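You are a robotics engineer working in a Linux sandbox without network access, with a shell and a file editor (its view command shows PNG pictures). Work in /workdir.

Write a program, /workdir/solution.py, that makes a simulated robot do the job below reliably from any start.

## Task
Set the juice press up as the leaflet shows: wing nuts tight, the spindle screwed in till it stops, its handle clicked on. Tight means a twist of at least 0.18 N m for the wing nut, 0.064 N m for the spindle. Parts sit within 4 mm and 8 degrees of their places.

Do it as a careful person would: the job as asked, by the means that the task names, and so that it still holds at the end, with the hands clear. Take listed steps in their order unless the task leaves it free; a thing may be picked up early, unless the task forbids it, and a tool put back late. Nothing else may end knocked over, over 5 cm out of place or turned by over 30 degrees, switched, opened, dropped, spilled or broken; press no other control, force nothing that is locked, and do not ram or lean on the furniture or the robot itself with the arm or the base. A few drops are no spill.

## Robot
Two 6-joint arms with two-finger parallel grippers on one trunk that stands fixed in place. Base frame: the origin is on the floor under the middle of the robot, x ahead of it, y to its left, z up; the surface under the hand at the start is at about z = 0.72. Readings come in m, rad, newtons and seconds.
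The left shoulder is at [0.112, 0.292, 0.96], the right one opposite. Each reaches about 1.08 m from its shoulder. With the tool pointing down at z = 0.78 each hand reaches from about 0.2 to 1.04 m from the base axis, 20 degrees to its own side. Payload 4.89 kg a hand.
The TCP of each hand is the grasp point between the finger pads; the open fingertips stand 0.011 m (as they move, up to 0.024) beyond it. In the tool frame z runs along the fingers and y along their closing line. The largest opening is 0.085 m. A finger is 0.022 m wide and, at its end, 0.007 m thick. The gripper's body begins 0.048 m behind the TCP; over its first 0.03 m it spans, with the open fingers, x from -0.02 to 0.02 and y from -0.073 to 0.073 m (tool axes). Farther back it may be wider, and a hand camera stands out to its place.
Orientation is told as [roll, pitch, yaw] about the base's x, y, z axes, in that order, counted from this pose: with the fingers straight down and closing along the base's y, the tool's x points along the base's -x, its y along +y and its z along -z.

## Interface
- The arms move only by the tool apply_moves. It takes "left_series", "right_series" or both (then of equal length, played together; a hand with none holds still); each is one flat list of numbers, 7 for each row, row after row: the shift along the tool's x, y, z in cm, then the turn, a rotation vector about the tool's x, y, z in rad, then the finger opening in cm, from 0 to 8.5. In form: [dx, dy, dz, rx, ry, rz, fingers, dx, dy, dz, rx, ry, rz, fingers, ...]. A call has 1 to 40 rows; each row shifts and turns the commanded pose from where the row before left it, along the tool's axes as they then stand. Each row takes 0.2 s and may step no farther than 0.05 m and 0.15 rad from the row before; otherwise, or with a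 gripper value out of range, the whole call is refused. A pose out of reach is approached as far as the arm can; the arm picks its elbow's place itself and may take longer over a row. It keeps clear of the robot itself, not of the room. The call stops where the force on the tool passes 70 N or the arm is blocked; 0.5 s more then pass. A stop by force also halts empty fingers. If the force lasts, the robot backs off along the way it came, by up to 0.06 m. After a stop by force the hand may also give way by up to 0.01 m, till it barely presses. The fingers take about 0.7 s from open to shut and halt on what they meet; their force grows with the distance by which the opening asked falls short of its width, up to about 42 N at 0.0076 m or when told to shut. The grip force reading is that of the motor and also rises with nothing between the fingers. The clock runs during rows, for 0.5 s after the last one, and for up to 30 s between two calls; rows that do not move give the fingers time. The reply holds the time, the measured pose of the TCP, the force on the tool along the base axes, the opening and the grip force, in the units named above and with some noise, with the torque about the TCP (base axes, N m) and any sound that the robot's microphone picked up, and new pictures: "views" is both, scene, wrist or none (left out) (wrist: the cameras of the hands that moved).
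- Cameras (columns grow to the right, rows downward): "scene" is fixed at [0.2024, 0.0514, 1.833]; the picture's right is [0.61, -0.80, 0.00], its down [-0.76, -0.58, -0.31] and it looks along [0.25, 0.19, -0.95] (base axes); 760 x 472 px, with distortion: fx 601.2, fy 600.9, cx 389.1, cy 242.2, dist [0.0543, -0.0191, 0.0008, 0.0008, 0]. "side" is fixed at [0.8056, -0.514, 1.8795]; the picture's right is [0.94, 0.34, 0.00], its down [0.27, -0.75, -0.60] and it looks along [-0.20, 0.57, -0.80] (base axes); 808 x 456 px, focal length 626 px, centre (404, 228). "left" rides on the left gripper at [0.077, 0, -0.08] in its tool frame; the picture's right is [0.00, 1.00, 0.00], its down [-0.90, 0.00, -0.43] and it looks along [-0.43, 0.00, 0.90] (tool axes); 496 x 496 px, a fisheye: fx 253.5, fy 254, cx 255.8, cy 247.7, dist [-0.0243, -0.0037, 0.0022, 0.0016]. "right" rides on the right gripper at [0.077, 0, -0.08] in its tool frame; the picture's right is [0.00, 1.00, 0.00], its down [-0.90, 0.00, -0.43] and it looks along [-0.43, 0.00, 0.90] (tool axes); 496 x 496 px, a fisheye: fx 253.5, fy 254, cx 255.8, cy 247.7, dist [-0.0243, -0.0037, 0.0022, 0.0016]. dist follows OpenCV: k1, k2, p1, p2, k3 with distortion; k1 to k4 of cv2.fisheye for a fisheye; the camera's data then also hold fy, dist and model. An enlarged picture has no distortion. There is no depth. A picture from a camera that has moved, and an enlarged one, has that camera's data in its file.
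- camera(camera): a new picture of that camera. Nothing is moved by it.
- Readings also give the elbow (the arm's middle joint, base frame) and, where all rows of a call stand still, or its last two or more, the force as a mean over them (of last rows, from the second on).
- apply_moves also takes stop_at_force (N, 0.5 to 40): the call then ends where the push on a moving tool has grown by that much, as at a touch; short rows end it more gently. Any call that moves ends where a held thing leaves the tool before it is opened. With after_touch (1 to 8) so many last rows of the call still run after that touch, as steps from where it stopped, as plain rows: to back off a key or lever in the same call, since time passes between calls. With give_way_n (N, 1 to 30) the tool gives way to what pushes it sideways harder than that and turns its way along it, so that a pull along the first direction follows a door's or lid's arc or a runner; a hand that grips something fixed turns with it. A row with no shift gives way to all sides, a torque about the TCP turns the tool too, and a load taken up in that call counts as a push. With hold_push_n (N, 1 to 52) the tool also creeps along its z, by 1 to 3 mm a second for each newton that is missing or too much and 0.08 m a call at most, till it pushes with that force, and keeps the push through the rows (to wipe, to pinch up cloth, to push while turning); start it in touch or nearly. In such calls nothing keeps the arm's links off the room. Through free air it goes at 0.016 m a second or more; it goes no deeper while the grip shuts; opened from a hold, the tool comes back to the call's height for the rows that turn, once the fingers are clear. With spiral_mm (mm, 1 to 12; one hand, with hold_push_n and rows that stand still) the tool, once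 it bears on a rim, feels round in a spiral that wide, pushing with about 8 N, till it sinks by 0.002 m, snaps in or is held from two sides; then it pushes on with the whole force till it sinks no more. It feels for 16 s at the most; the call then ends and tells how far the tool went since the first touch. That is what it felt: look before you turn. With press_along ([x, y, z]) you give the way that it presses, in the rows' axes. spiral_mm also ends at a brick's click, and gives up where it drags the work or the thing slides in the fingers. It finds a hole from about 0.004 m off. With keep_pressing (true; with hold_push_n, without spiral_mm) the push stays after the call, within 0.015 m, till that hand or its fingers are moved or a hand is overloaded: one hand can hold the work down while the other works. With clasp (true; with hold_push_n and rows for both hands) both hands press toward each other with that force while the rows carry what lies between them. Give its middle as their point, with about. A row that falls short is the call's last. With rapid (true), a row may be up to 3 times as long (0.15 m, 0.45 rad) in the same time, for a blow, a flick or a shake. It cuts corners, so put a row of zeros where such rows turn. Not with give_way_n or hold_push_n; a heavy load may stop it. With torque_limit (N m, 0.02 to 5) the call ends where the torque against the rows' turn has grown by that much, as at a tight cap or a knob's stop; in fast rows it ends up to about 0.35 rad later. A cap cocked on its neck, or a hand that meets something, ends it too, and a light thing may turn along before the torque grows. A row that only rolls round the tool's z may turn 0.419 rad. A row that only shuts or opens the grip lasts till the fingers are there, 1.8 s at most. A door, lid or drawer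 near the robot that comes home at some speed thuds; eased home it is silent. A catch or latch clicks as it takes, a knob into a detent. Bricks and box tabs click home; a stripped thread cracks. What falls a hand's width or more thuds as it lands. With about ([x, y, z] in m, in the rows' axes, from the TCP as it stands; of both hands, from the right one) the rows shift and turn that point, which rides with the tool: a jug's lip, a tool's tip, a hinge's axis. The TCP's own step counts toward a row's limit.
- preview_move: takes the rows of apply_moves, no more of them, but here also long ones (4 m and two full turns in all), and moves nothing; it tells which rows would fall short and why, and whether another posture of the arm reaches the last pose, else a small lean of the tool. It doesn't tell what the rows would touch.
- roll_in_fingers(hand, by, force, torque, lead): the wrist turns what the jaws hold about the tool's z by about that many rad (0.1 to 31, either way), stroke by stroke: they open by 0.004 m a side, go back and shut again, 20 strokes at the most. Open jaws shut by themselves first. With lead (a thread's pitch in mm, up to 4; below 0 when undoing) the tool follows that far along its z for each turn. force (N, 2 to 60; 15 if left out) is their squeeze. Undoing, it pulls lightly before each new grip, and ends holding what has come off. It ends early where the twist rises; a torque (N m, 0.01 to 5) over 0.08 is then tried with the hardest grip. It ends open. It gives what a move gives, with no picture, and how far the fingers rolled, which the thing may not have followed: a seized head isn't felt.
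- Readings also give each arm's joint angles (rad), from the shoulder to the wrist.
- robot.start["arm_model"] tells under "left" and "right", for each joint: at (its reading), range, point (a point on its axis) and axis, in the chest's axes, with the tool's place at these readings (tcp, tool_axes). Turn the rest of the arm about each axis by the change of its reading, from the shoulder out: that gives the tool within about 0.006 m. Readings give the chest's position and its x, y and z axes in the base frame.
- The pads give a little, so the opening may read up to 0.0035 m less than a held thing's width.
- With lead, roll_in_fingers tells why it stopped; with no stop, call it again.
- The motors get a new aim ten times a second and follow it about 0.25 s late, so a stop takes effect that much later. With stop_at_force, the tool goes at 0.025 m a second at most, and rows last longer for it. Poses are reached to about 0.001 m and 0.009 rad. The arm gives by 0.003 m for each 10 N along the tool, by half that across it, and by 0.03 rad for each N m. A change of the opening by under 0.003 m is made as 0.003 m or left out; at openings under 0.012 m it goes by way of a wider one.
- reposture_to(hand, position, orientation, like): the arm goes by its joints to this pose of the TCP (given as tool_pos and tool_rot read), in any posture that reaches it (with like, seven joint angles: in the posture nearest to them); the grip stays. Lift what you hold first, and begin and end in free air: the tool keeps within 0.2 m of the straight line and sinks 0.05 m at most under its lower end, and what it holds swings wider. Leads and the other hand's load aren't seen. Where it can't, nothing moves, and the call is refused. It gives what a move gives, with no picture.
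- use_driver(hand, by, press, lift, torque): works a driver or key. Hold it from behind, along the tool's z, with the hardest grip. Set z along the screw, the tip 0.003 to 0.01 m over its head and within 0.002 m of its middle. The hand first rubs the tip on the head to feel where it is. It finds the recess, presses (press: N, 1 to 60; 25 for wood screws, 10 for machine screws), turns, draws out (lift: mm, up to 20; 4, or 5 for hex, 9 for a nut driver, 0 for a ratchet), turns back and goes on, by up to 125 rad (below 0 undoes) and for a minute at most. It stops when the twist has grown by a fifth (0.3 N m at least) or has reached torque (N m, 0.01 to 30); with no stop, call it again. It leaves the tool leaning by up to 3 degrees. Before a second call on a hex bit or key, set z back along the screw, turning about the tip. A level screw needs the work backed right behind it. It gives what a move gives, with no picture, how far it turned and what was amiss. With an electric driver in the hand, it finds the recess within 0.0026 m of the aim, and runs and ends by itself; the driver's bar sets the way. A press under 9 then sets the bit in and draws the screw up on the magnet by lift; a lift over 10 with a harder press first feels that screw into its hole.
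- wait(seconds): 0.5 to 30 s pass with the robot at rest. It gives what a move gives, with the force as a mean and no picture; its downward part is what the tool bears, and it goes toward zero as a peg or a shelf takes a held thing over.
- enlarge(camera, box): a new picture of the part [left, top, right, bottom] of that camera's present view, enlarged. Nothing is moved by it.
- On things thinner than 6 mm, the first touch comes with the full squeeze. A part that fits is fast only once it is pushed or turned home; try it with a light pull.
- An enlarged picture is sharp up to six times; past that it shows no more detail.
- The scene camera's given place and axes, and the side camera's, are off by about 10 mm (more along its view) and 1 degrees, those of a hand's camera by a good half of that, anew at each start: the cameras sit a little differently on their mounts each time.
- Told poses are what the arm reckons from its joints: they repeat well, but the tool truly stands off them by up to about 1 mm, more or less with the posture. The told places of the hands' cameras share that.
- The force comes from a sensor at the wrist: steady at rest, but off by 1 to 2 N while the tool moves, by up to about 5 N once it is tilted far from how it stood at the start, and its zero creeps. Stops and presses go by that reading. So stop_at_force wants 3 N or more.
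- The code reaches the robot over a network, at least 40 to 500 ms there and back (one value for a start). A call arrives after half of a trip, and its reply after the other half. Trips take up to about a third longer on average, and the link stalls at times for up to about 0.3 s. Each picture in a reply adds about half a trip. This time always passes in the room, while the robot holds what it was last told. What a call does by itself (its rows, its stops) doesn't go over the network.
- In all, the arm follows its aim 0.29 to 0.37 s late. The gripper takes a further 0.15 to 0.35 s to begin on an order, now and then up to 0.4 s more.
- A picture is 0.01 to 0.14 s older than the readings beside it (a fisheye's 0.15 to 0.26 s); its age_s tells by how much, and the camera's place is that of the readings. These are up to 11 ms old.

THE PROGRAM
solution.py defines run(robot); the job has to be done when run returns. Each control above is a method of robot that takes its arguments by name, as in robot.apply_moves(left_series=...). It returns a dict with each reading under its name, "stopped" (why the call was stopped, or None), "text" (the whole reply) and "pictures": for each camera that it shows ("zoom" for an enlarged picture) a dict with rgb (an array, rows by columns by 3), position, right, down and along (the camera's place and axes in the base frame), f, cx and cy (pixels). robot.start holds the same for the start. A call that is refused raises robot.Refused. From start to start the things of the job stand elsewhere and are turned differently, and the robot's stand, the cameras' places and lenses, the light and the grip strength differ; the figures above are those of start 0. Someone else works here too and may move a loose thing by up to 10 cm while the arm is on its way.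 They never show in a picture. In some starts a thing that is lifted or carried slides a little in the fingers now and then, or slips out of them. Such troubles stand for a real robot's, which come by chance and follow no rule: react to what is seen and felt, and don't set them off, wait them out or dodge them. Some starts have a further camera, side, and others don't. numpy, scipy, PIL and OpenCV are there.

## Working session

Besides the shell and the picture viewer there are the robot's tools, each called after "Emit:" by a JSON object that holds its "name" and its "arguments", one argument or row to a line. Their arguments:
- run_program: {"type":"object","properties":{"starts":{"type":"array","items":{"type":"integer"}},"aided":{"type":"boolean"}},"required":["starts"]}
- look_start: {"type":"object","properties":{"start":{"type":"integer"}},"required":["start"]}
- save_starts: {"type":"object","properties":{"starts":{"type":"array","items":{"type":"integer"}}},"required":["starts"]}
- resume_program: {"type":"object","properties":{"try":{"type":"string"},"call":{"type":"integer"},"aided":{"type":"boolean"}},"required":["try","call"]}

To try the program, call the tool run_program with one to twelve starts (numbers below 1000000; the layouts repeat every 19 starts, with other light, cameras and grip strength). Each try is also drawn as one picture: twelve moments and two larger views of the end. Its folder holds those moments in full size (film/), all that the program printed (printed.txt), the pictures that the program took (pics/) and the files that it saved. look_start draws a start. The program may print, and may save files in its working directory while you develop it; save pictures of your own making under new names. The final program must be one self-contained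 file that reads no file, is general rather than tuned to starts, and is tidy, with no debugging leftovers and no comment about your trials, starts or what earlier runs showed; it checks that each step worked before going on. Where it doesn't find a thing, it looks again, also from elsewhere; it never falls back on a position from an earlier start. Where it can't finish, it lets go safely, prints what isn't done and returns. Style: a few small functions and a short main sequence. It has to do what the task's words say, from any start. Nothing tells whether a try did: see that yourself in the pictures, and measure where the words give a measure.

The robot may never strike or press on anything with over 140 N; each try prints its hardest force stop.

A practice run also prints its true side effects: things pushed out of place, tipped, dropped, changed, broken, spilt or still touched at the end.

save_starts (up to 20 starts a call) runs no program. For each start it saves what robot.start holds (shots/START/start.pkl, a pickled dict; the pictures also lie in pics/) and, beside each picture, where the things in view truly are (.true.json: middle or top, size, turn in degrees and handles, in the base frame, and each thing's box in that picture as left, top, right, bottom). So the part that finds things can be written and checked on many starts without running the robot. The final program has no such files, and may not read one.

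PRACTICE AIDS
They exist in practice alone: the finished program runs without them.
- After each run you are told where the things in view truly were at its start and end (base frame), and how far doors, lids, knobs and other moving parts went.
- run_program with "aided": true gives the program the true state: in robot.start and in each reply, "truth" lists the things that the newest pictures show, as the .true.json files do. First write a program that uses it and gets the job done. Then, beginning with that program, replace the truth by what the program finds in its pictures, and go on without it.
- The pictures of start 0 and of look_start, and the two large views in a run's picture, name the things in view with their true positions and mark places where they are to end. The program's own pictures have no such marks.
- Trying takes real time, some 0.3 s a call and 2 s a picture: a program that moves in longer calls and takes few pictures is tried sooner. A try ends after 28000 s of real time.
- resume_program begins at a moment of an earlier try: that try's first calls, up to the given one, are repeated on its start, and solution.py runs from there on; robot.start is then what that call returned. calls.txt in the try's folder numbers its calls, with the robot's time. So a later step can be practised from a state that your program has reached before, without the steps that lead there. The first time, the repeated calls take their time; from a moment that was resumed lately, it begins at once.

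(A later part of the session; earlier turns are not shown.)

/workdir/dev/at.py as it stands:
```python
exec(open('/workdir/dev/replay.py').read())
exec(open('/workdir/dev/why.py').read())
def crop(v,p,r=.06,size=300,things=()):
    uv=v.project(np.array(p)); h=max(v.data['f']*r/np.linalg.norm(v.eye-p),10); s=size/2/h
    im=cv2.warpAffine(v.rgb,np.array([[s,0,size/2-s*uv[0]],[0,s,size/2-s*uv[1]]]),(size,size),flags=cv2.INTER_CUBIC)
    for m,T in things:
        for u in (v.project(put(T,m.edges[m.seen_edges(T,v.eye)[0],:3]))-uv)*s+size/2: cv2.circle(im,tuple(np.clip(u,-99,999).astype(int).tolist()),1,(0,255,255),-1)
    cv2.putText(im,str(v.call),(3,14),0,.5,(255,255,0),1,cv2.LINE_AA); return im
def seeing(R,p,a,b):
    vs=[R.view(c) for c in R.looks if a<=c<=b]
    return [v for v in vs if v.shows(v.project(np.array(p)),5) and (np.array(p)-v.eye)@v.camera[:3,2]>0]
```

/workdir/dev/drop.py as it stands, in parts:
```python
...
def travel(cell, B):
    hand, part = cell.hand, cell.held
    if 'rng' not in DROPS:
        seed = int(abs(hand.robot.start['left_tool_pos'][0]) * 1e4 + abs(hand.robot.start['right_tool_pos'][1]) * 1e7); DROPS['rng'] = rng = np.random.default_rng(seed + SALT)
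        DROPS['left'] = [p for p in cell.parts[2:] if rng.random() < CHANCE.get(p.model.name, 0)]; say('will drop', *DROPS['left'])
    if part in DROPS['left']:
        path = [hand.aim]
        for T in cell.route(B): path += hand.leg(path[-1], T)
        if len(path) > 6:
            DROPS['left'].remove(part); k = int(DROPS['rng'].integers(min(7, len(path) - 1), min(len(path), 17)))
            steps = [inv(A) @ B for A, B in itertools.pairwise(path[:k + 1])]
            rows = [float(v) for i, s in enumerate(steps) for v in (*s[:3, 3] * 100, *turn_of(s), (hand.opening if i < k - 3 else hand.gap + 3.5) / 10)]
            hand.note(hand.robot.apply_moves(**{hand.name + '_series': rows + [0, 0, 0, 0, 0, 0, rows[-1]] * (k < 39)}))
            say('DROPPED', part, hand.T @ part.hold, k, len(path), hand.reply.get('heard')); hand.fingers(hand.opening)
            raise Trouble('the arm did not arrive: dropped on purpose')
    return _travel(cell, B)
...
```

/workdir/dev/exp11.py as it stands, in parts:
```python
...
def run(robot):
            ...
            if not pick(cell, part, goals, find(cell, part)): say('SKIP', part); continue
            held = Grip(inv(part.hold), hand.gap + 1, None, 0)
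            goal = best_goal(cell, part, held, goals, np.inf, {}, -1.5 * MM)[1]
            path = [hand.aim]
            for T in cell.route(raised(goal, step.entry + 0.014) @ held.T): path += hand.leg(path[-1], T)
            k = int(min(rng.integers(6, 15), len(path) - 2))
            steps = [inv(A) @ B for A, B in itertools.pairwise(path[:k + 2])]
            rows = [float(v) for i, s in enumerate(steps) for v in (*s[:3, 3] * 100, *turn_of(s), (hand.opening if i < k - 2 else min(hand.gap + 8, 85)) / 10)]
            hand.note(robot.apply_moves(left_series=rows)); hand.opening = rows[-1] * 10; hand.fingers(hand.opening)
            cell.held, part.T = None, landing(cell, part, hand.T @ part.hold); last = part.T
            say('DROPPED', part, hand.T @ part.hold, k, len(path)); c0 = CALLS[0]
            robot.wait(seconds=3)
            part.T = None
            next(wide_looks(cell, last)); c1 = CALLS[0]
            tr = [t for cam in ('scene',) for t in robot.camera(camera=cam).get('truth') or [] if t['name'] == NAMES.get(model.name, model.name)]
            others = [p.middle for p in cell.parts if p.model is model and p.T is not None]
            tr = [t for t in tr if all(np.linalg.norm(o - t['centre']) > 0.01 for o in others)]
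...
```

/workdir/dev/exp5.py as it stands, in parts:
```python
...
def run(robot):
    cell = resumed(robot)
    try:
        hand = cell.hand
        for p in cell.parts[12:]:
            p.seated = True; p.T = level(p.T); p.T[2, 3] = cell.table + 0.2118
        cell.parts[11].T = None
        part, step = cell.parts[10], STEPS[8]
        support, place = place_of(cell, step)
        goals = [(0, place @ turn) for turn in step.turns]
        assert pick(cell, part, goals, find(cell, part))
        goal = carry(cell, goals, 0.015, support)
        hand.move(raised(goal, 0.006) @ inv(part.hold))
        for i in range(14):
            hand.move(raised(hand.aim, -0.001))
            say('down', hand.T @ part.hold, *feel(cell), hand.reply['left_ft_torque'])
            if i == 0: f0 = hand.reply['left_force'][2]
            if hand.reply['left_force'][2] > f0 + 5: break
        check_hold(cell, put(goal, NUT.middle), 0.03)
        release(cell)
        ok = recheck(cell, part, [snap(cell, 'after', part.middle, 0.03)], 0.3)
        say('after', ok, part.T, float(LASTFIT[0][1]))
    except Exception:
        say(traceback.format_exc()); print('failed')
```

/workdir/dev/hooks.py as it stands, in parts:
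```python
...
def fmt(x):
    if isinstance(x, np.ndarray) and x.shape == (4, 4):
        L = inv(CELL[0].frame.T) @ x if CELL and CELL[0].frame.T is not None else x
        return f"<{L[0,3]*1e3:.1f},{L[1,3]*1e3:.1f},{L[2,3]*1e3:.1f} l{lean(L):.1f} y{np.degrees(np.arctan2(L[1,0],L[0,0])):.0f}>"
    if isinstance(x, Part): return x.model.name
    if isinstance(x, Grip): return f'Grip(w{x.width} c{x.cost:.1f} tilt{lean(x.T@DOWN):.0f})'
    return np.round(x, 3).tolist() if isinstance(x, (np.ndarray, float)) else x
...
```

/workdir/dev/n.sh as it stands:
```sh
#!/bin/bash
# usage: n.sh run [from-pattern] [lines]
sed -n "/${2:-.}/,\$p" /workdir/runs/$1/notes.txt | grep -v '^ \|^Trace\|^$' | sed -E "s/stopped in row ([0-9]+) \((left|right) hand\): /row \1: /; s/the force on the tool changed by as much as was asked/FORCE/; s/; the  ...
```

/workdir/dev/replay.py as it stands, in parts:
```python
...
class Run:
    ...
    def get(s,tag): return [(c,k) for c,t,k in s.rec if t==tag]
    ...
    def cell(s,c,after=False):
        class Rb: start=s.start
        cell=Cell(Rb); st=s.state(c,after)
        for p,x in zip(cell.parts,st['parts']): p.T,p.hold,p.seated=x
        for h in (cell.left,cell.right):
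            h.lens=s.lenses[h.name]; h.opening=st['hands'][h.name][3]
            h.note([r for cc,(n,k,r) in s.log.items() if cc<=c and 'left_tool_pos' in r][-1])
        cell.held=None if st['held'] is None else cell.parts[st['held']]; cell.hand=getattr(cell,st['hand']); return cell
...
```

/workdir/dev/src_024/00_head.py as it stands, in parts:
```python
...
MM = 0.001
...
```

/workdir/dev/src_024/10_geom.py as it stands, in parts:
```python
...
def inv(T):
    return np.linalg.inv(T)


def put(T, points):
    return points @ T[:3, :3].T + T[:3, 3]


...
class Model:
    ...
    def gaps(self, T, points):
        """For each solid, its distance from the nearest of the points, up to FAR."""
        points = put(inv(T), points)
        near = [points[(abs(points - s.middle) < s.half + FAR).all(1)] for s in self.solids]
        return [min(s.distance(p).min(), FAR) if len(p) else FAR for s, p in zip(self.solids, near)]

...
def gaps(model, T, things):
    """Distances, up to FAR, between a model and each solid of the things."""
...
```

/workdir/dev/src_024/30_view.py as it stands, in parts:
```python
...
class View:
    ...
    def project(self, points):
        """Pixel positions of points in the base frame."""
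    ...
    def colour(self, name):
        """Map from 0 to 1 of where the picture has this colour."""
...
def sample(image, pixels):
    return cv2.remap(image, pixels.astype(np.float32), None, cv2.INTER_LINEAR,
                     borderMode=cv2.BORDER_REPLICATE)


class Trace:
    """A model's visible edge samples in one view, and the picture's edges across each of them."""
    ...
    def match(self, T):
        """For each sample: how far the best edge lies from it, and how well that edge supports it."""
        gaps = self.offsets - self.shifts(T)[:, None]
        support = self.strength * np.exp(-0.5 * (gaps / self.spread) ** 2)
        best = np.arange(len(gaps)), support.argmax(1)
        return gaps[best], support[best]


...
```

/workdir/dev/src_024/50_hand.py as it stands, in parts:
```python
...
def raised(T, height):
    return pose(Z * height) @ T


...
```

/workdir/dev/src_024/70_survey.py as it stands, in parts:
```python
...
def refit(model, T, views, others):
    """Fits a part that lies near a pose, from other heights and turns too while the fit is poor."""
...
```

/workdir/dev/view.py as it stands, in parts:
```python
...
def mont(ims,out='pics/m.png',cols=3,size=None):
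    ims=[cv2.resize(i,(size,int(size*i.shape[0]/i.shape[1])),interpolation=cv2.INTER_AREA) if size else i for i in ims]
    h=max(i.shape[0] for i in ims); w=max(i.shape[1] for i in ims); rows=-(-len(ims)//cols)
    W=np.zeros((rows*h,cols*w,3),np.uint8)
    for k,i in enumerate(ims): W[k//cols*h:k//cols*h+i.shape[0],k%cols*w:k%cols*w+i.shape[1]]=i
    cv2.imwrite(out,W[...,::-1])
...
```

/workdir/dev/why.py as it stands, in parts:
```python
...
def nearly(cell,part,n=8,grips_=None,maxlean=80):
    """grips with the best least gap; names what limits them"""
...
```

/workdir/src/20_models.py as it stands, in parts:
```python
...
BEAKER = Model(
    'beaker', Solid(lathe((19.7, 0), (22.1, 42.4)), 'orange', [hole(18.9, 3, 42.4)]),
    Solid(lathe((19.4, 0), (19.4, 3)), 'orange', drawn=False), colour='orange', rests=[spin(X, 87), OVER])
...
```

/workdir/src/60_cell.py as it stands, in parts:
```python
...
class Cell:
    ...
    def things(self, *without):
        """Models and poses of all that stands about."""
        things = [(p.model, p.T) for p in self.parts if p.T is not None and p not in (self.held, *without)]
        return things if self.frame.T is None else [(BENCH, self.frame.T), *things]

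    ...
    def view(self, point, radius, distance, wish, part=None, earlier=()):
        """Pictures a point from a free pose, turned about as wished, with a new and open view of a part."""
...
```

View /workdir/pics/m.png

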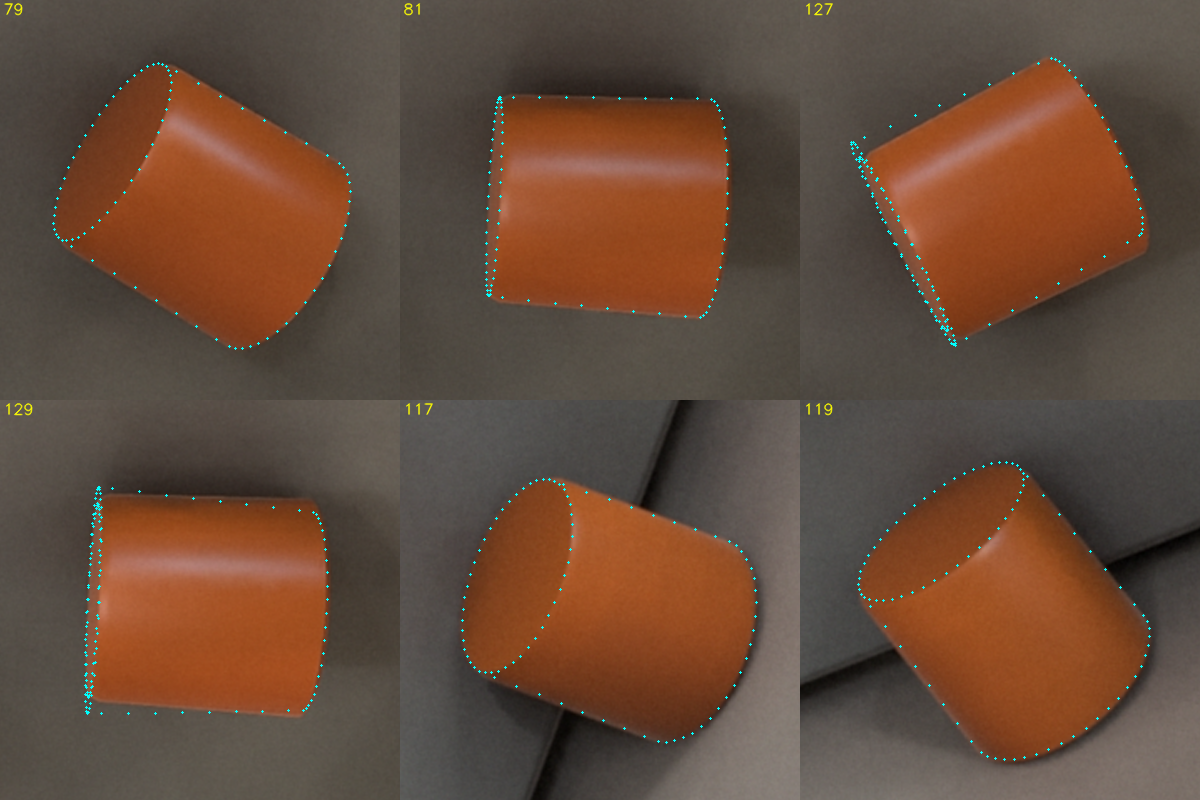

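```bash
cd /workdir && W=140 dev/n.sh 025_start66 'DROPPED' 22; echo;  W=140 dev/n.sh 025_start65 'DROPPED wing' 16; echo; W=140 dev/n.sh 025_start65 'do DONE spindle' 12; echo; W=140 dev/n.sh 025_start67 'DROPPED handle' 14; echo; W=140 dev/n.sh 025_start68 'DROPPED spin' 8
```

```text
[37 89s]    DROPPED beaker <-121.5,4.1,99.6 l2.2 y-74> 13 19 None
[38 90s]    carry TROUBLE the arm did not arrive: dropped on purpose
[40 93s]  hold <-130.8,3.5,147.7 l33.2 y-79> moved [-2.5,-1.5,-4.6] [-8.4,30.0,3.7] 0.097 gap 33.2 F [0.2,-0.3,-1.1]
[42 96s]    hold <-90.8,-0.7,29.8 l2.1 y-75> moved [0.2,-0.1,0.1] [1.5,0.1,-1.4] 0.065 gap 33.2 F [0.4,0.1,-1.2]
[42 96s]   carry <-90.8,0.3,12.1 l0.0 y-75> 0.38 lean 43
[44 100s]   lower <-90.6,0.6,11.5 l0.3 y-75> gap 32.8 F [0.3,-0.5,-0.2]
[46 106s]   release gap 41.2 F [0.1,-0.3,-1.0]
[60 124s]     search beaker <-99.5,53.2,33.0 l88.2 y-47>
[60 124s]    find beaker <-99.5,53.2,33.0 l88.2 y-47> 0.764
[60 124s]    confirm TROUBLE the beaker does not sit in its place
[66 134s]   find beaker <-99.5,53.1,32.3 l87.8 y-46> 0.772
[66 134s]   approach None <-99.5,53.1,32.3 l87.8 y-46> 0.772 lean 6
[66 134s]   put_aside False beaker <-99.5,53.1,32.3 l87.8 y-46>
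[70 146s]    find basket <-150.8,178.6,-0.1 l0.0 y1> 0.635
[73 153s]    approach Grip(w4 c0.0 tilt0) <-150.8,178.6,0.0 l0.0 y1> 0.668 lean 0
[78 163s]    close_on gap 4.0 F [-0.4,-0.4,0.9] off [-0.1,-0.1,-0.3]
[80 165s]    hold <-151.2,176.6,19.9 l0.5 y1> moved [1.8,-1.0,-0.3] [0.4,0.1,-0.2] 0.583 gap 4.0 F [-0.3,0.5,-4.3]
[82 168s]     hold <-210.8,139.4,21.5 l0.5 y-30> moved [-0.0,-0.2,0.1] [0.4,0.0,0.0] 0.566 gap 4.0 F [0.2,0.3,-4.2]
[82 168s]    carry <-210.0,140.0,1.0 l0.0 y-30> 0.566 lean 1
[84 171s]    lower <-210.8,140.0,0.9 l0.3 y-30> gap 4.0 F [-0.2,0.8,-4.1]
[86 177s]    release gap 12.0 F [-0.4,0.4,-1.3]
[86 177s]   put_aside True basket <-210.8,140.0,0.9 l0.3 y-30> cpu 10s

[387 827s]     DROPPED wing nut <-247.7,-176.4,29.8 l94.9 y-65> 7 9 None
[388 828s]     carry TROUBLE the arm did not arrive: dropped on purpose
[397 847s]   find wing nut <-236.4,-187.3,14.4 l126.0 y-81> 0.646
[400 858s]   approach Grip(w37.6 c2.0 tilt72) <-236.6,-187.4,14.7 l126.6 y-82> 0.504 lean 54
[403 867s]    close_on TROUBLE the fingers met something beside the wing nut
[410 878s]   find wing nut <-236.4,-187.3,14.5 l126.6 y-81> 0.577
[413 885s]   approach Grip(w37.6 c2.0 tilt72) <-236.4,-187.4,14.4 l126.9 y-82> 0.512 lean 55
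[416 893s]    close_on TROUBLE the fingers met something beside the wing nut
[435 926s]  take_stock <-8.5,-241.0,-0.2 l0.0 y0>
[439 936s]   find wing nut <-236.6,-187.3,14.9 l125.6 y-82> 0.544
[442 947s]   approach Grip(w37.6 c1.5 tilt72) <-236.7,-187.4,15.1 l126.8 y-82> 0.51 lean 54
[445 956s]    close_on TROUBLE the fingers met something beside the wing nut
[452 966s]   find wing nut <-236.7,-187.3,14.2 l127.0 y-81> 0.57
[455 974s]   approach Grip(w37.6 c2.0 tilt72) <-236.7,-187.3,14.1 l126.2 y-81> 0.535 lean 55
[458 983s]    close_on TROUBLE the fingers met something beside the wing nut
[465 993s]   find wing nut <-236.2,-188.0,14.0 l126.5 y-82> 0.552

[692 1486s] do DONE spindle cpu 9s
[697 1494s]   find handle <4.2,-106.8,2.9 l50.9 y-3> 0.568
[697 1494s]   approach None <4.2,-106.8,2.9 l50.9 y-3> 0.568 lean 13
[697 1494s]   put_aside False handle <4.2,-106.8,2.9 l50.9 y-3>
[701 1504s]   find handle <4.2,-106.4,3.2 l54.7 y-3> 0.575
[709 1524s]   approach Grip(w9.5 c4.5 tilt25) <3.8,-114.6,-0.5 l0.0 y-3> 0.542 lean 25 cpu 13s
[711 1531s]      ! {stop_at_force: 6} row 18: FORCE[] F [-0.9,0.1,0.4] M [0.0,-0.16,-0.03]
[712 1532s]      ! {stop_at_force: 6} row 3: FORCE[] F [-0.8,0.6,1.1] M [-0.01,-0.13,-0.05]
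[712 1532s]    close_on TROUBLE the fingers met something beside the handle
[719 1549s]   find handle <3.8,-114.9,-0.7 l0.0 y-3> 0.567
[722 1555s]   approach Grip(w9.5 c4.5 tilt25) <3.7,-114.9,-0.6 l0.0 y-3> 0.544 lean 25
[724 1563s]      ! {stop_at_force: 6} row 19: FORCE[] F [-0.8,-0.2,0.7] M [0.0,-0.16,-0.01]

[554 1431s]     DROPPED handle <-60.9,-108.2,174.3 l10.3 y104> 9 31 thud
[555 1433s]     carry TROUBLE the arm did not arrive: dropped on purpose
[564 1458s]  find handle <-20.8,-164.2,21.4 l91.1 y-66> 0.682
[580 1498s]  take_stock <-7.7,-240.3,-0.1 l0.0 y-0>
[584 1512s]   find spindle <-2.9,-237.7,13.3 l84.3 y121> 0.581
[584 1512s]   approach None <-2.9,-237.7,13.3 l84.3 y121> 0.581 lean 13
[584 1512s]   put_aside False spindle <-2.9,-237.7,13.3 l84.3 y121>
[588 1522s]    find handle <-32.9,-171.4,12.4 l27.2 y113> 0.545
[591 1536s]    approach Grip(w9.5 c4.5 tilt30) <-33.1,-171.7,12.9 l28.4 y113> 0.58 lean 16
[596 1551s]    close_on gap 9.6 F [0.1,-0.9,-0.1] off [0.3,0.0,-0.4]
[598 1554s]    hold <-33.0,-171.4,33.2 l29.0 y113> moved [0.3,0.4,0.2] [1.0,0.4,0.1] 0.456 gap 9.6 F [0.3,-1.2,-1.2]
[600 1560s]     hold <-290.0,-160.4,21.0 l0.9 y150> moved [-0.4,-0.4,-0.0] [0.5,-0.0,0.2] 0.534 gap 9.6 F [-0.5,-2.4,0.6]
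[600 1560s]    carry <-290.0,-160.0,1.0 l0.0 y150> 0.534 lean 30
[602 1566s]       ! {stop_at_force: 8} row 5: FORCE[] F [-1.1,-2.3,1.9] M [0.14,-0.05,-0.03]

[529 1174s]    DROPPED spindle <-1.6,0.2,267.4 l0.1 y75> 16 19 thud
[530 1176s]      ! {} None [heard: thud] F [-0.3,-0.3,-1.2] M [0.02,-0.05,-0.02]
[530 1176s]    carry TROUBLE the arm did not arrive: dropped on purpose
[627 1665s]    search spindle <1.2,290.1,5.8 l84.2 y142> cpu 53s
[627 1665s]   find spindle <1.2,290.1,5.8 l84.2 y142> 0.654 cpu 56s
[627 1665s]   approach None <1.2,290.1,5.8 l84.2 y142> 0.654 lean 26
[627 1665s]   put_aside False spindle <1.2,290.1,5.8 l84.2 y142>
[631 1673s]   find spindle <1.0,290.0,6.8 l84.4 y141> 0.651
```

```bash
cd /workdir && export OMP_NUM_THREADS=1 OPENBLAS_NUM_THREADS=1 && cat > /tmp/a.py <<'E'
exec(open('/workdir/dev/at.py').read())
R=Run('025_start65')
for c in (401,402,403): 
    n,k,r=R.log[c]; print(c,n,len(k.get('left_series',[]))//7,np.round(k['left_series'][:7],2),r['left_tool_pos'],r['left_force'],r['left_joint angles'],r['left_elbow'],[l for l in r['text'].splitlines() if not l.startswith(('left_','right_','time','chest'))])
W=[]
for r,c,i in [('025_start66',66,6),('025_start67',640,8),('025_start68',631,8)]:
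    R=Run(r); cell=R.cell(c,True); part=cell.parts[i]; print(r,R.fmt(part.T),put(inv(R.F),part.middle)*1e3, [round(min(gaps(part.model, raised(part.T, h * MM), cell.things(part)))*1e3,1) for h in (0,7,14,20)])
    print(*nearly(cell,part,4),sep='\n')
    v=R.view(max(x for x in R.looks if x<=c)); W.append(crop(v,part.middle,.1,400,[(part.model,part.T)]))
mont(W)
E
python /tmp/a.py
```

```text
401 apply_moves 1 [-0.   -0.11 -0.   -0.02  0.01 -0.01  4.76] [0.4633, 0.0198, 0.8034] [-1.5, -0.1, 0.7] [0.833, 0.77, 0.0, 2.161, 3.595, 2.311, -2.426] [0.2539, 0.1971, 1.2651] ["left joints allow a turn about the tool's z of: [0.524, -5.411]"]
402 apply_moves 21 [-0.27  0.    0.19 -0.    0.    0.    4.76] [0.4625, 0.0192, 0.7504] [-1.6, -0.3, 1.1] [0.834, 0.915, 0.0, 2.121, 3.7, 2.313, -2.424] [0.2809, 0.1659, 1.219] ["left hand out of reach, approached as far as the arm can: row 18 (row 18: the arm would meet the robot's body; short by 0.003 m and 0.0 rad)", "left joints allow a turn about the tool's z of: [0.524, -5.411]"]
403 apply_moves 6 [-0.19 -0.03  0.14 -0.    0.   -0.    4.76] [0.4626, 0.0194, 0.7496] [-1.5, -0.1, 0.9] [0.834, 0.918, 0.0, 2.119, 3.702, 2.313, -2.424] [0.2809, 0.1652, 1.2179] ["left joints allow a turn about the tool's z of: [0.524, -5.411]"]
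025_start66 <-99.5,53.1,32.3 l87.8 y-46> [-82.89  66.21  33.09] [np.float64(-0.2), np.float64(6.8), np.float64(13.8), np.float64(15.0)]
w43 c0.5 lean48/135 frame>h3@4:2.5 frame#2@4:2.9 frame>h3@20:3.2
w43 c0.5 lean48/135 frame>h2@4:2.5 frame#2@4:2.9 frame>h2@20:3.2
w43 c0.0 lean48/135 frame#9@4:2.0 frame>h3@20:2.4 frame#2@20:2.5
w43 c0.0 lean48/135 frame#9@4:2.0 frame>h2@20:2.4 frame#2@20:2.5
025_start67 <-1.3,-240.6,13.5 l84.3 y123> [  45.69 -209.66   19.15] [np.float64(-0.4), np.float64(1.7), np.float64(5.9), np.float64(11.3)]
w11 c2.5 lean22/90 arm-nut:-8.4 arm-nut:-4.7 arm-beam:-3.2
w11 c2.5 lean22/90 arm-nut:-8.4 arm-nut:-4.7 arm-beam:-3.2
w11 c2.0 lean22/90 arm-nut:-11.2 arm-nut:-7.4 arm-beam:-6.0
w11 c2.0 lean22/90 arm-nut:-11.2 arm-nut:-7.4 arm-beam:-6.0
025_start68 <1.0,290.0,6.8 l84.4 y141> [ 35.43 334.48  12.28] [np.float64(-4.0), np.float64(-4.0), np.float64(-4.0), np.float64(-4.0)]
w11 c2.5 lean53/90 arm-bench:-13.1 bench#0@0:-0.1 self:6.6
w11 c2.5 lean53/90 arm-bench:-13.1 bench#0@0:-0.1 self:6.6
w11 c2.0 lean53/90 arm-bench:-13.6 bench#0@0:-1.9 self:6.6
w11 c2.0 lean53/90 arm-bench:-13.6 bench#0@0:-1.9 self:6.6
```

View /workdir/pics/m.png

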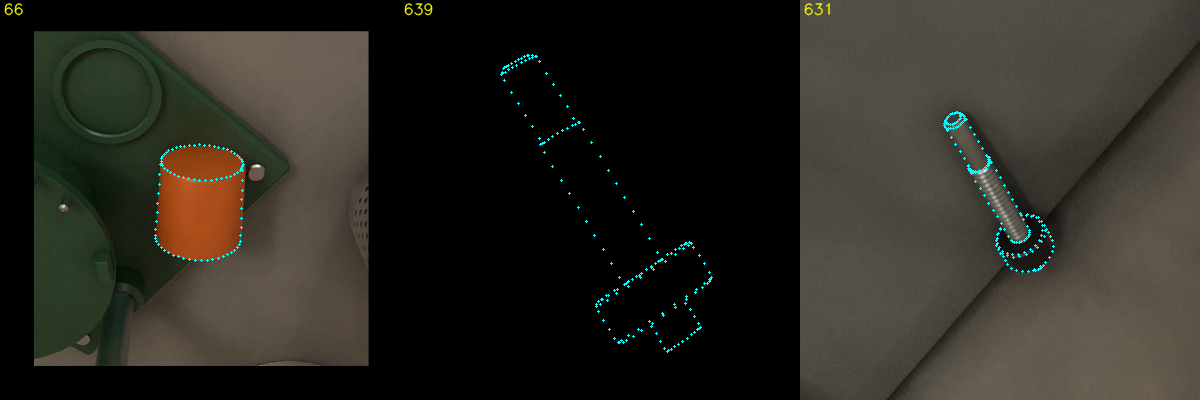

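```bash
cd /workdir && export OMP_NUM_THREADS=1 OPENBLAS_NUM_THREADS=1 && cat > /tmp/a.py <<'E'
exec(open('/workdir/dev/at.py').read())
ims=[]
for r,p,cs in [('025_start64',(.442,.497,.741),(79,81)),('025_start64',None,(24,26)),('025_start69',(.533,.677,.741),(117,119))]:
    R=Run(r); cell=R.cell(cs[1]); part=cell.parts[6]; vs=[R.view(c) for c in cs]
    T,s=refit(BEAKER,part.T,vs,[]); v=vs[0]; t=Trace(BEAKER,T,v,.5*MM,[]); gap,sup=t.match(T)
    uv=v.project(put(T,BEAKER.middle)); h=v.data['f']*.036/np.linalg.norm(v.eye-T[:3,3]); k=200/h; M=np.array([[k,0,200-k*uv[0]],[0,k,200-k*uv[1]]])
    im=cv2.warpAffine(v.rgb,M,(400,400))
    for u,x in zip((t.pixels-uv)*k+200,sup): cv2.circle(im,tuple(u.astype(int).tolist()),2,(0,int(255*x),255-int(255*x)),-1)
    ims+=[im,cv2.warpAffine(np.dstack([v.colour('orange')*255]*3).astype(np.uint8),M,(400,400))]
    hsv=cv2.cvtColor(v.rgb.astype(np.float32)/v.lens.table,cv2.COLOR_RGB2HSV); x=sample(hsv,(t.pixels-t.across*2.5)[None])[0]
    print(r,round(s,2),'hue',np.percentile(x[:,0],[5,50,95]),'sat',np.percentile(x[:,1],[5,50,95]),'gap px',np.percentile(gap,[10,50,90]),t.spread)
mont(ims[::2]+ims[1::2],cols=3)
E
python /tmp/a.py
```

```text
025_start64 0.39 hue [18.25 21.4  23.45] sat [0.57 0.66 0.75] gap px [-0.45  0.03  1.23] 1.5191278313240322
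025_start64 0.61 hue [16.46 21.24 25.08] sat [0.28 0.72 0.93] gap px [-0.23  0.01  0.94] 1.5739883571084525
025_start69 0.43 hue [17.7  21.61 23.39] sat [0.5  0.71 0.77] gap px [-0.81  0.32  1.43] 1.522894422962051
```

View /workdir/pics/m.png

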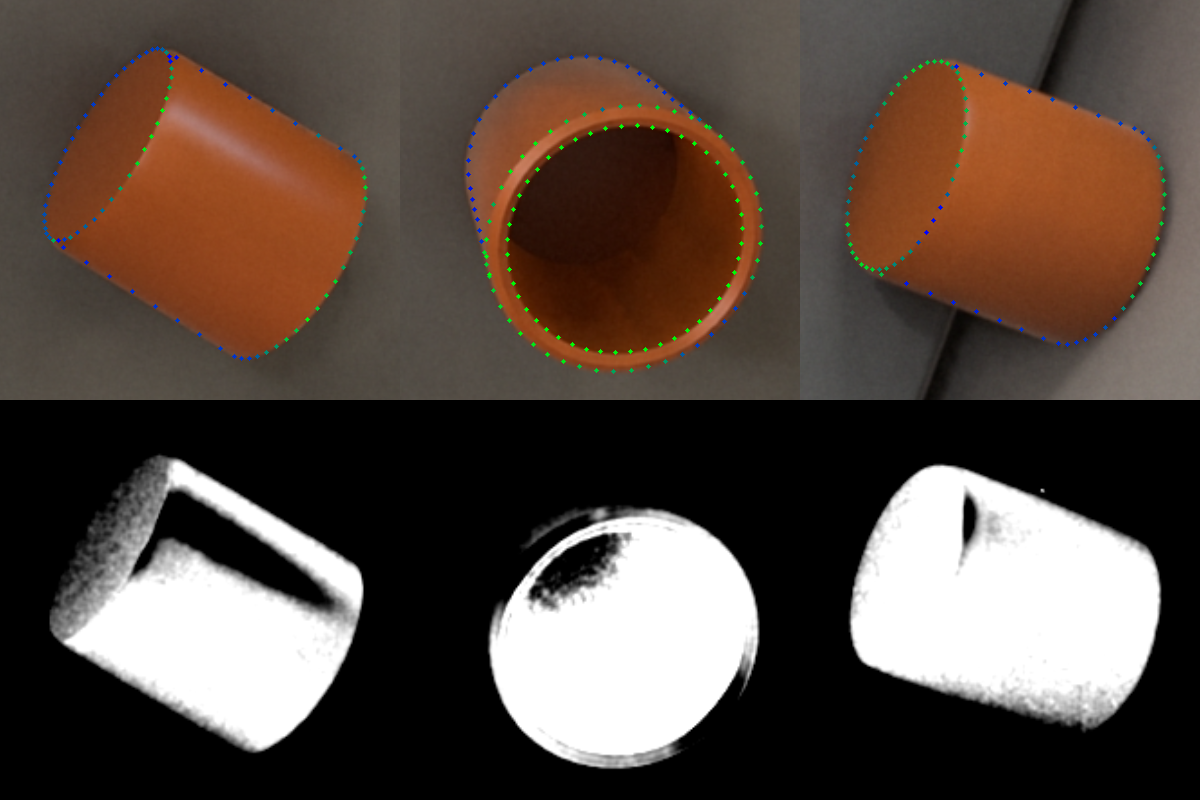

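```bash
cd /workdir; wc -l src/*.py; cat src/00_head.py src/10_geom.py src/20_models.py
```

```text
   25 src/00_head.py
  171 src/10_geom.py
  126 src/20_models.py
  170 src/30_view.py
  102 src/40_find.py
  147 src/50_hand.py
  148 src/60_cell.py
  242 src/70_survey.py
  156 src/80_grips.py
  159 src/85_handle.py
   96 src/87_fasten.py
  174 src/90_steps.py
 1716 total
"""Sets the juice press up as its leaflet shows.

Every part is a small model of convex solids. The hand cameras are calibrated on the
press frame; parts are found by colour and placed by fitting their edges; grips are chosen
by checking the hand and arm against all that is known to stand around.
"""
import collections
import contextlib
import functools
import itertools

import cv2
import numpy as np
from scipy.spatial import ConvexHull
from scipy.spatial.transform import Rotation

MM = 0.001
FAR = 15 * MM
X, Y, Z = np.eye(3)


class Trouble(Exception):
    """A step did not work out."""


# ---------------------------------------------------------------- poses and solids

def pose(at=(0, 0, 0), turn=(0, 0, 0)):
    """4x4 pose from a place and a rotation vector."""
    T = np.eye(4)
    T[:3, :3] = cv2.Rodrigues(np.array(turn, float))[0]
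    T[:3, 3] = at
    return T


def spin(axis, degrees):
    return pose(turn=axis * np.radians(degrees))


def inv(T):
    return np.linalg.inv(T)


def put(T, points):
    return points @ T[:3, :3].T + T[:3, 3]


def unit(v):
    return v / (np.linalg.norm(v, axis=-1, keepdims=True) + 1e-12)


def turn_of(T):
    return Rotation.from_matrix(T[:3, :3]).as_rotvec()


def apart(A, B):
    """Distance and angle between two poses."""
    return np.linalg.norm(A[:3, 3] - B[:3, 3]), np.linalg.norm(turn_of(inv(A) @ B))


def lean(T):
    """Angle of a pose's z from the vertical, in degrees."""
    return np.degrees(np.arccos(np.clip(T[2, 2], -1, 1)))


def level(T):
    """The pose stood upright, by the least turn."""
    return pose(T[:3, 3], unit(np.cross(T[:3, 2], Z)) * np.radians(lean(T))) @ pose(turn=turn_of(T))


def lathe(*rings, at=(0, 0, 0), axis=Z):
    """Corners of a turned body from (radius, height) pairs, in mm."""
    n = 48 if max(r for r, _ in rings) > 18 else 24
    a = np.arange(n) * 2 * np.pi / n
    rim = np.c_[np.cos(a), np.sin(a)] / np.cos(np.pi / n) ** 0.7
    points = np.vstack([np.c_[r * rim, np.full(n, z)] for r, z in rings])
    return np.roll(points, np.argmax(axis) + 1, axis=1) + at


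def block(xs, ys, zs, T=np.eye(4)):
    """Corners of a box from its spans, in mm."""
    return put(T, np.array(list(itertools.product(xs, ys, zs)), float))


class Solid:
    """A convex body, perhaps with bores along z, as bounding planes and edge samples."""

    def __init__(self, corners, colour=None, bores=(), drawn=True):
        self.corners, self.colour, self.drawn = corners * MM, colour, drawn
        self.half = np.ptp(self.corners, axis=0) / 2
        self.middle = self.corners.min(0) + self.half
        self.radius = np.linalg.norm(self.corners - self.middle, axis=1).max()
        self.planes, self.edges = self.outline(self.corners, drawn)
        self.bores, self.bore_corners = [], [bore * MM for bore in bores]
        for bore in self.bore_corners:
            planes, edges = self.outline(bore)
            self.bores.append(planes[abs(planes[:, 2]) < 0.9])
            edges = edges[edges[:, 12] > 0]
            edges[:, 6:12] = np.tile(Z, 2) * np.sign(edges[:, 8:9] + edges[:, 11:12])
            self.edges = np.vstack([self.edges, edges])

    @staticmethod
    def outline(corners, drawn=True):
        """Planes, and rows of (point, tangent, two face normals, is a crease, length)."""
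        hull, rows = ConvexHull(corners), []
        for i, j in ((i, j) for i, js in enumerate(hull.neighbors) for j in js if j > i and drawn):
            m, n = hull.equations[[i, j], :3]
            if m @ n < 0.9999:
                a, b = corners[np.intersect1d(hull.simplices[i], hull.simplices[j])]
                length = np.linalg.norm(b - a)
                count = int(np.clip(np.ceil(np.sqrt(length / MM) * 1.5 - 2), 1, 20))
                rows += [np.r_[a + (b - a) * (k + 0.5) / count, unit(b - a), m, n, m @ n < 0.85,
                               length / count] for k in range(count)]
        return np.unique(hull.equations.round(7), axis=0), np.reshape(rows, (-1, 14))

    def hides(self, points, eye):
        """Which points this body hides from the eye."""
        def span(planes):
            height = planes[:, :3] @ eye + planes[:, 3]
            slope = (points - eye) @ planes[:, :3].T
            t = -height / np.where(abs(slope) < 1e-12, 1e-12, slope)
            return (np.where(slope < 0, t, 0).max(1).clip(0),
                    np.where(slope >= 0, t, 1).min(1).clip(None, 1))
        enter, leave = span(self.planes)
        hidden = (leave - enter) * np.linalg.norm(points - eye, axis=1) > 0.6 * MM
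        for bore in self.bores:
            first, last = span(bore)
            hidden &= (first > enter + 0.002) | (last < leave - 0.002)
        return hidden

    def distance(self, points):
        """Distance of points from the body; negative inside."""
        d = (points @ self.planes[:, :3].T + self.planes[:, 3]).max(1)
        for bore in self.bores:
            d = np.maximum(d, -(points @ bore[:, :3].T + bore[:, 3]).max(1))
        return d


class Model:
    """A rigid thing made of solids.

    colour is the one to search it by, fold its symmetry about its z (0 if round), rests are
    the turns in which it may lie, and tips those from which it settles upright when let go.
    """

    def __init__(self, name, *solids, colour=None, fold=0, rests=(), tips=()):
        self.name, self.solids, self.colour, self.fold = name, solids, colour, fold
        self.rests, self.tips = [np.eye(4), *rests], list(tips)
        self.edges = np.vstack([s.edges for s in solids])
        self.owner = np.concatenate([np.full(len(s.edges), i) for i, s in enumerate(solids)])
        self.corners = np.vstack([s.corners for s in solids])
        self.middle = Z * (self.corners[:, 2].min() + self.corners[:, 2].max()) / 2
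        self.radius = np.linalg.norm(self.corners - self.middle, axis=1).max()
        skin = np.vstack([self.corners, self.edges[:, :3]])
        self.skin = skin[np.unique(np.round(skin / (4 * MM)), axis=0, return_index=True)[1]]

    def hides(self, T, points, eye):
        back = inv(T)
        points, eye = put(back, points), put(back, eye)
        way, hidden = unit(points - eye), np.zeros(len(points), bool)
        for s in self.solids:
            off = s.middle - eye
            near = ~hidden & (off @ off - (way @ off) ** 2 < s.radius ** 2)
            if near.any():
                hidden[near] = s.hides(points[near], eye)
        return hidden

    def distance(self, T, points):
        points = put(inv(T), points)
        return np.min([s.distance(points) for s in self.solids], axis=0)

    def gaps(self, T, points):
        """For each solid, its distance from the nearest of the points, up to FAR."""
        points = put(inv(T), points)
        near = [points[(abs(points - s.middle) < s.half + FAR).all(1)] for s in self.solids]
        return [min(s.distance(p).min(), FAR) if len(p) else FAR for s, p in zip(self.solids, near)]

    def seen_edges(self, T, eye, others=()):
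        """Indices of the edge samples that show from the eye, and which of them are outline."""
        sight = put(inv(T), eye) - self.edges[:, :3]
        a, b = ((sight * self.edges[:, k:k + 3]).sum(1) > 0 for k in (6, 9))
        shown = np.flatnonzero((a != b) | (self.edges[:, 12] > 0) & a & b)
        for model, at in [(self, T), *others]:
            shown = shown[~model.hides(at, put(T, self.edges[shown, :3]), eye)]
        return shown, (a != b)[shown]


def gaps(model, T, things):
    """Distances, up to FAR, between a model and each solid of the things."""
    skin, middle, found = put(T, model.skin), put(T, model.middle), [FAR]
    for other, at in things:
        if np.linalg.norm(put(at, other.middle) - middle) < other.radius + model.radius + FAR:
            found += [*other.gaps(at, skin), min(model.gaps(T, put(at, other.skin)))]
    return np.array(found)


# ---------------------------------------------------------------- the kit and the bench (mm, z up)

def hole(radius, low, high, x=0, y=0):
    return lathe((radius, low), (radius, high), at=(x, y, 0))


def wing(side):
    outline = [(6.8, 3.5), (13.8, 5.2), (18.8, 14.1), (16.9, 20.9), (11.2, 20.9), (6.8, 12)]
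    return Solid(np.array([(side * x, y, z) for x, z in outline for y in (-1.7, 1.7)]), 'brass')


def easel(ys):
    return Solid(np.array([(x, y, z) for x, z in [(156, 0), (307, 270), (380, 270), (380, 0)] for y in ys]))


ON_SIDE, OVER = spin(X, 90), spin(X, 180)
POST_Y, POST_TOP, STUD_TOP, BASE_TOP, PEDESTAL_TOP, RING_X, TABLE_EDGE = 78.1, 196, 230, 12, 62, -91.4, -430
FRAME = Model(
    'press frame',
    Solid(block((-119, 65), (-99, 99), (0, BASE_TOP)), 'green'),
    Solid(lathe((47.3, 12), (47.3, 56.5)), 'green'),
    Solid(lathe((63, 56.5), (63, PEDESTAL_TOP)), 'green'),
    Solid(lathe((26, 12), (26, 16), at=(RING_X, 0, 0)), 'green', [hole(22.2, 12, 16, RING_X)]),
    *[Solid(lathe((4.6, 12), (4.6, 14), at=(x, y, 0))) for x in (-106.5, 52.2) for y in (-85.2, 85.2)],
    *[Solid(lathe((2, 62), (2, 70.8), at=(-59.3, y, 0))) for y in (-8.5, 8.5)],
    *[Solid(block((55.1, 62.1), (-6, 6), (62, 70.6), spin(Z, a)), 'green') for a in (45, 135, 225, 315)],
    *[Solid(lathe(*rings, at=(0, y, 0)), colour) for y in (-POST_Y, POST_Y) for colour, *rings in (
        ('green', (13.1, 12), (13.1, 27.3)), (None, (7.9, 27.3), (7.9, POST_TOP)),
        (None, (3.85, POST_TOP), (3.85, STUD_TOP - 1.3), (3.2, STUD_TOP - 0.3)))],
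    colour='green', fold=1)
# The frame is bolted down, so the bench, its walls, the leaflets and the other kit are given from it.
BENCH = Model(
    'bench',
    Solid(block((TABLE_EDGE, 400), (-1200, 400), (-50, 0))),
    Solid(block((-1500, 500), (378, 600), (-700, 900))),
    Solid(block((378, 600), (-1500, 600), (-700, 900))),
    easel((-224, 204)), easel((-935, -505)),
    Solid(block((-158, 155), (-590, -371), (0, 13))),
    Solid(block((-153, 135), (-590, -381), (0, 70))),
    Solid(block((-200, 155), (-1100, -600), (0, 260))))
SOCKET, SOCKET_DEPTH = np.array([-32.8, -64.8, 8]) * MM, 33 * MM
BOARD = Model(
    'parts board',
    Solid(block((-152.4, 152.4), (-99.8, 99.8), (0, 8)), 'wood'),
    Solid(block((-126.6, -118.8), (-29, 84), (8, 17)), 'wood'),
    *[Solid(block((97.3, 148), (y - 5, y + 5), (8, 18)), 'wood') for y in (-50, 50)],
    Solid(lathe((13, 8), (13, 40.5), at=(-32.8, -64.8, 0)), 'wood', [hole(7.6, 8, 40.5, -32.8, -64.8)]),
    colour='wood', fold=1)
BEAKER = Model(
    'beaker', Solid(lathe((19.7, 0), (22.1, 42.4)), 'orange', [hole(18.9, 3, 42.4)]),
    Solid(lathe((19.4, 0), (19.4, 3)), 'orange', drawn=False), colour='orange', rests=[spin(X, 87), OVER])
SPOUT = Model('spout', Solid(lathe((5.2, -81.5), (5.2, -54), at=(0, 0, 8.8), axis=X)))
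PAN = Model(
    'pan',
    Solid(lathe((54.6, 0), (54.6, 21.5)), None, [hole(50.6, 3, 21.5)]),
    Solid(lathe((54.7, 21.5), (54.7, 23.9)), 'blue', [hole(50.6, 21.5, 23.9)]),
    Solid(lathe((50.6, 0), (50.6, 3)), drawn=False),
    Solid(lathe((7.7, 3), (7.7, 7.5), (6.4, 9))), *SPOUT.solids,
    colour='blue', fold=1, rests=[OVER], tips=[spin(Y, 45), spin(Y, 65)])
DISC = Model('drain disc', Solid(lathe((30, 0), (30, 10.2)), 'black', [hole(10.2, 0, 10.2)]), colour='black')
BASKET = Model(
    'basket',
    Solid(lathe((43.8, 0), (43.8, 73.5)), 'red', [hole(41, 0, 73.5)], drawn=False),
    Solid(lathe((43.9, 0), (43.9, 0.3))), Solid(lathe((40.9, 0), (40.9, 58.7)), 'red', drawn=False),
    colour='red', rests=[ON_SIDE])
PLATE = Model('pressing plate', Solid(lathe((40, 0), (40, 8)), 'wood'),
              Solid(lathe((12.1, 8), (12.1, 30.3), (11, 31.5)), 'wood'), colour='wood',
              rests=[spin(X, 140)], tips=[spin(X, 50)])
BEAM = Model(
    'cross beam',
    Solid(block((-92.2, 92.2), (-14, 14), (0, 16)), 'green', [hole(4.7, 0, 16, x) for x in (-POST_Y, POST_Y)]),
    Solid(lathe((13, 16), (13, 26.2)), 'brass', [hole(8, 16, 26.2)]),
    colour='green', fold=2, rests=[ON_SIDE], tips=[spin(X, 45)])
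WASHER = Model('washer', Solid(lathe((12.05, 0), (12.05, 3.2)), 'grey', [hole(4.5, 0, 3.2)]))
NUT = Model('wing nut', Solid(lathe((8.4, 0), (8.4, 12)), 'brass', [hole(4.6, 0, 12)]), wing(1), wing(-1),
            colour='brass', fold=2, rests=[ON_SIDE])
SPINDLE = Model(
    'spindle',
    Solid(lathe((3.6, 0), (4.85, 1.5), (4.85, 29.5))), Solid(lathe((5.5, 29.5), (5.5, 85.7))),
    Solid(lathe((12.9, 85.7), (13.9, 86.7), (13.9, 100.7), (12.9, 101.7)), 'black'),
    Solid(lathe((5, 101.7), (5, 113))), colour='black', rests=[spin(X, 84.4)])
HANDLE = Model(
    'handle',
    Solid(lathe((13, 0), (13, 16.2), (11.1, 18.4)), 'red', [hole(5.6, 0, 12)]),
    Solid(lathe((5.7, 12), (5.7, 18.4)), 'red', drawn=False),
    Solid(lathe((4.75, -42), (4.75, 42), at=(0, 0, 10), axis=X), 'red'),
    *[Solid(lathe((4.75, s * 40.2), (7.7, s * 43.2), (7.7, s * 49.2), (4.5, s * 52.2), at=(0, 0, 10), axis=X), 'red')
      for s in (-1, 1)],
    colour='red', fold=2, rests=[OVER, ON_SIDE], tips=[spin(X, 40), spin(Y, 62), spin(Y, 76)])


def fingertip(gap):
    """How far the fingertips stand beyond the TCP at an opening (both in mm)."""
    return np.interp(gap, [0, 20, 40, 60, 72, 85], [23.7, 23.9, 22.3, 18.5, 15.2, 10.7])


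@functools.cache
def jaws(gap):
    """The palm, the fingers and their links at an opening (mm), in the tool frame."""
    tip, y = fingertip(gap), gap / 2
    links = [(13, y, tip - 38), (13, y + 15, tip - 38), (14, y + 33, tip - 46), (20, y, tip - 56),
             (20, 64 + y / 4, -73 - y / 2), (20, 0, -95), (20, 45, -103)]
    finger = [block((-11, 11), (y, y + 7.5), (tip - 38, tip)), block((-9, 9), (y, y + 14), (tip - 38, tip - 7)),
              np.array([(side * a, b, c) for a, b, c in links for side in (-1, 1)])]
    return Model('jaws', *[Solid(f * [1, side, 1]) for f in finger for side in (-1, 1)], PALM)


def pad(inner, outer):
    outline = [(11, -26.75), (11, 5.9), (9.55, 9.25), (6.2, 10.7)]
    return Solid(np.array([(side * x, y, z) for x, z in outline for side in (-1, 1) for y in (inner, outer)]))


OPEN_PADS = Model('pads', *[pad(side * y, side * (y + thick)) for side in (-1, 1) for y, thick in ((42.7, 1.5), (44.2, 5))])
MOUNT = pose((0.077, 0, -0.08)) @ spin(Y, -25.5) @ spin(Z, 90)
PALM = Solid(np.vstack([block((-20, 20), (-22, 22), (-103, -48)), block((-36, 36), (-22, 22), (-103, -62))]))
HAND_BODY = [Solid(lathe((39, -200), (39, -100))), Solid(block((35, 100), (-16, 16), (-128, -82))),
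             Solid(block((-58, -30), (-20, 20), (-130, -84)))]
IDLE_HAND = Model('other hand', Solid(lathe((75, 25), (105, -80), (105, -310))))


@functools.cache
def gripper(gap):
    """The whole hand with its camera."""
    return Model('hand', *jaws(gap).solids, *HAND_BODY)
```

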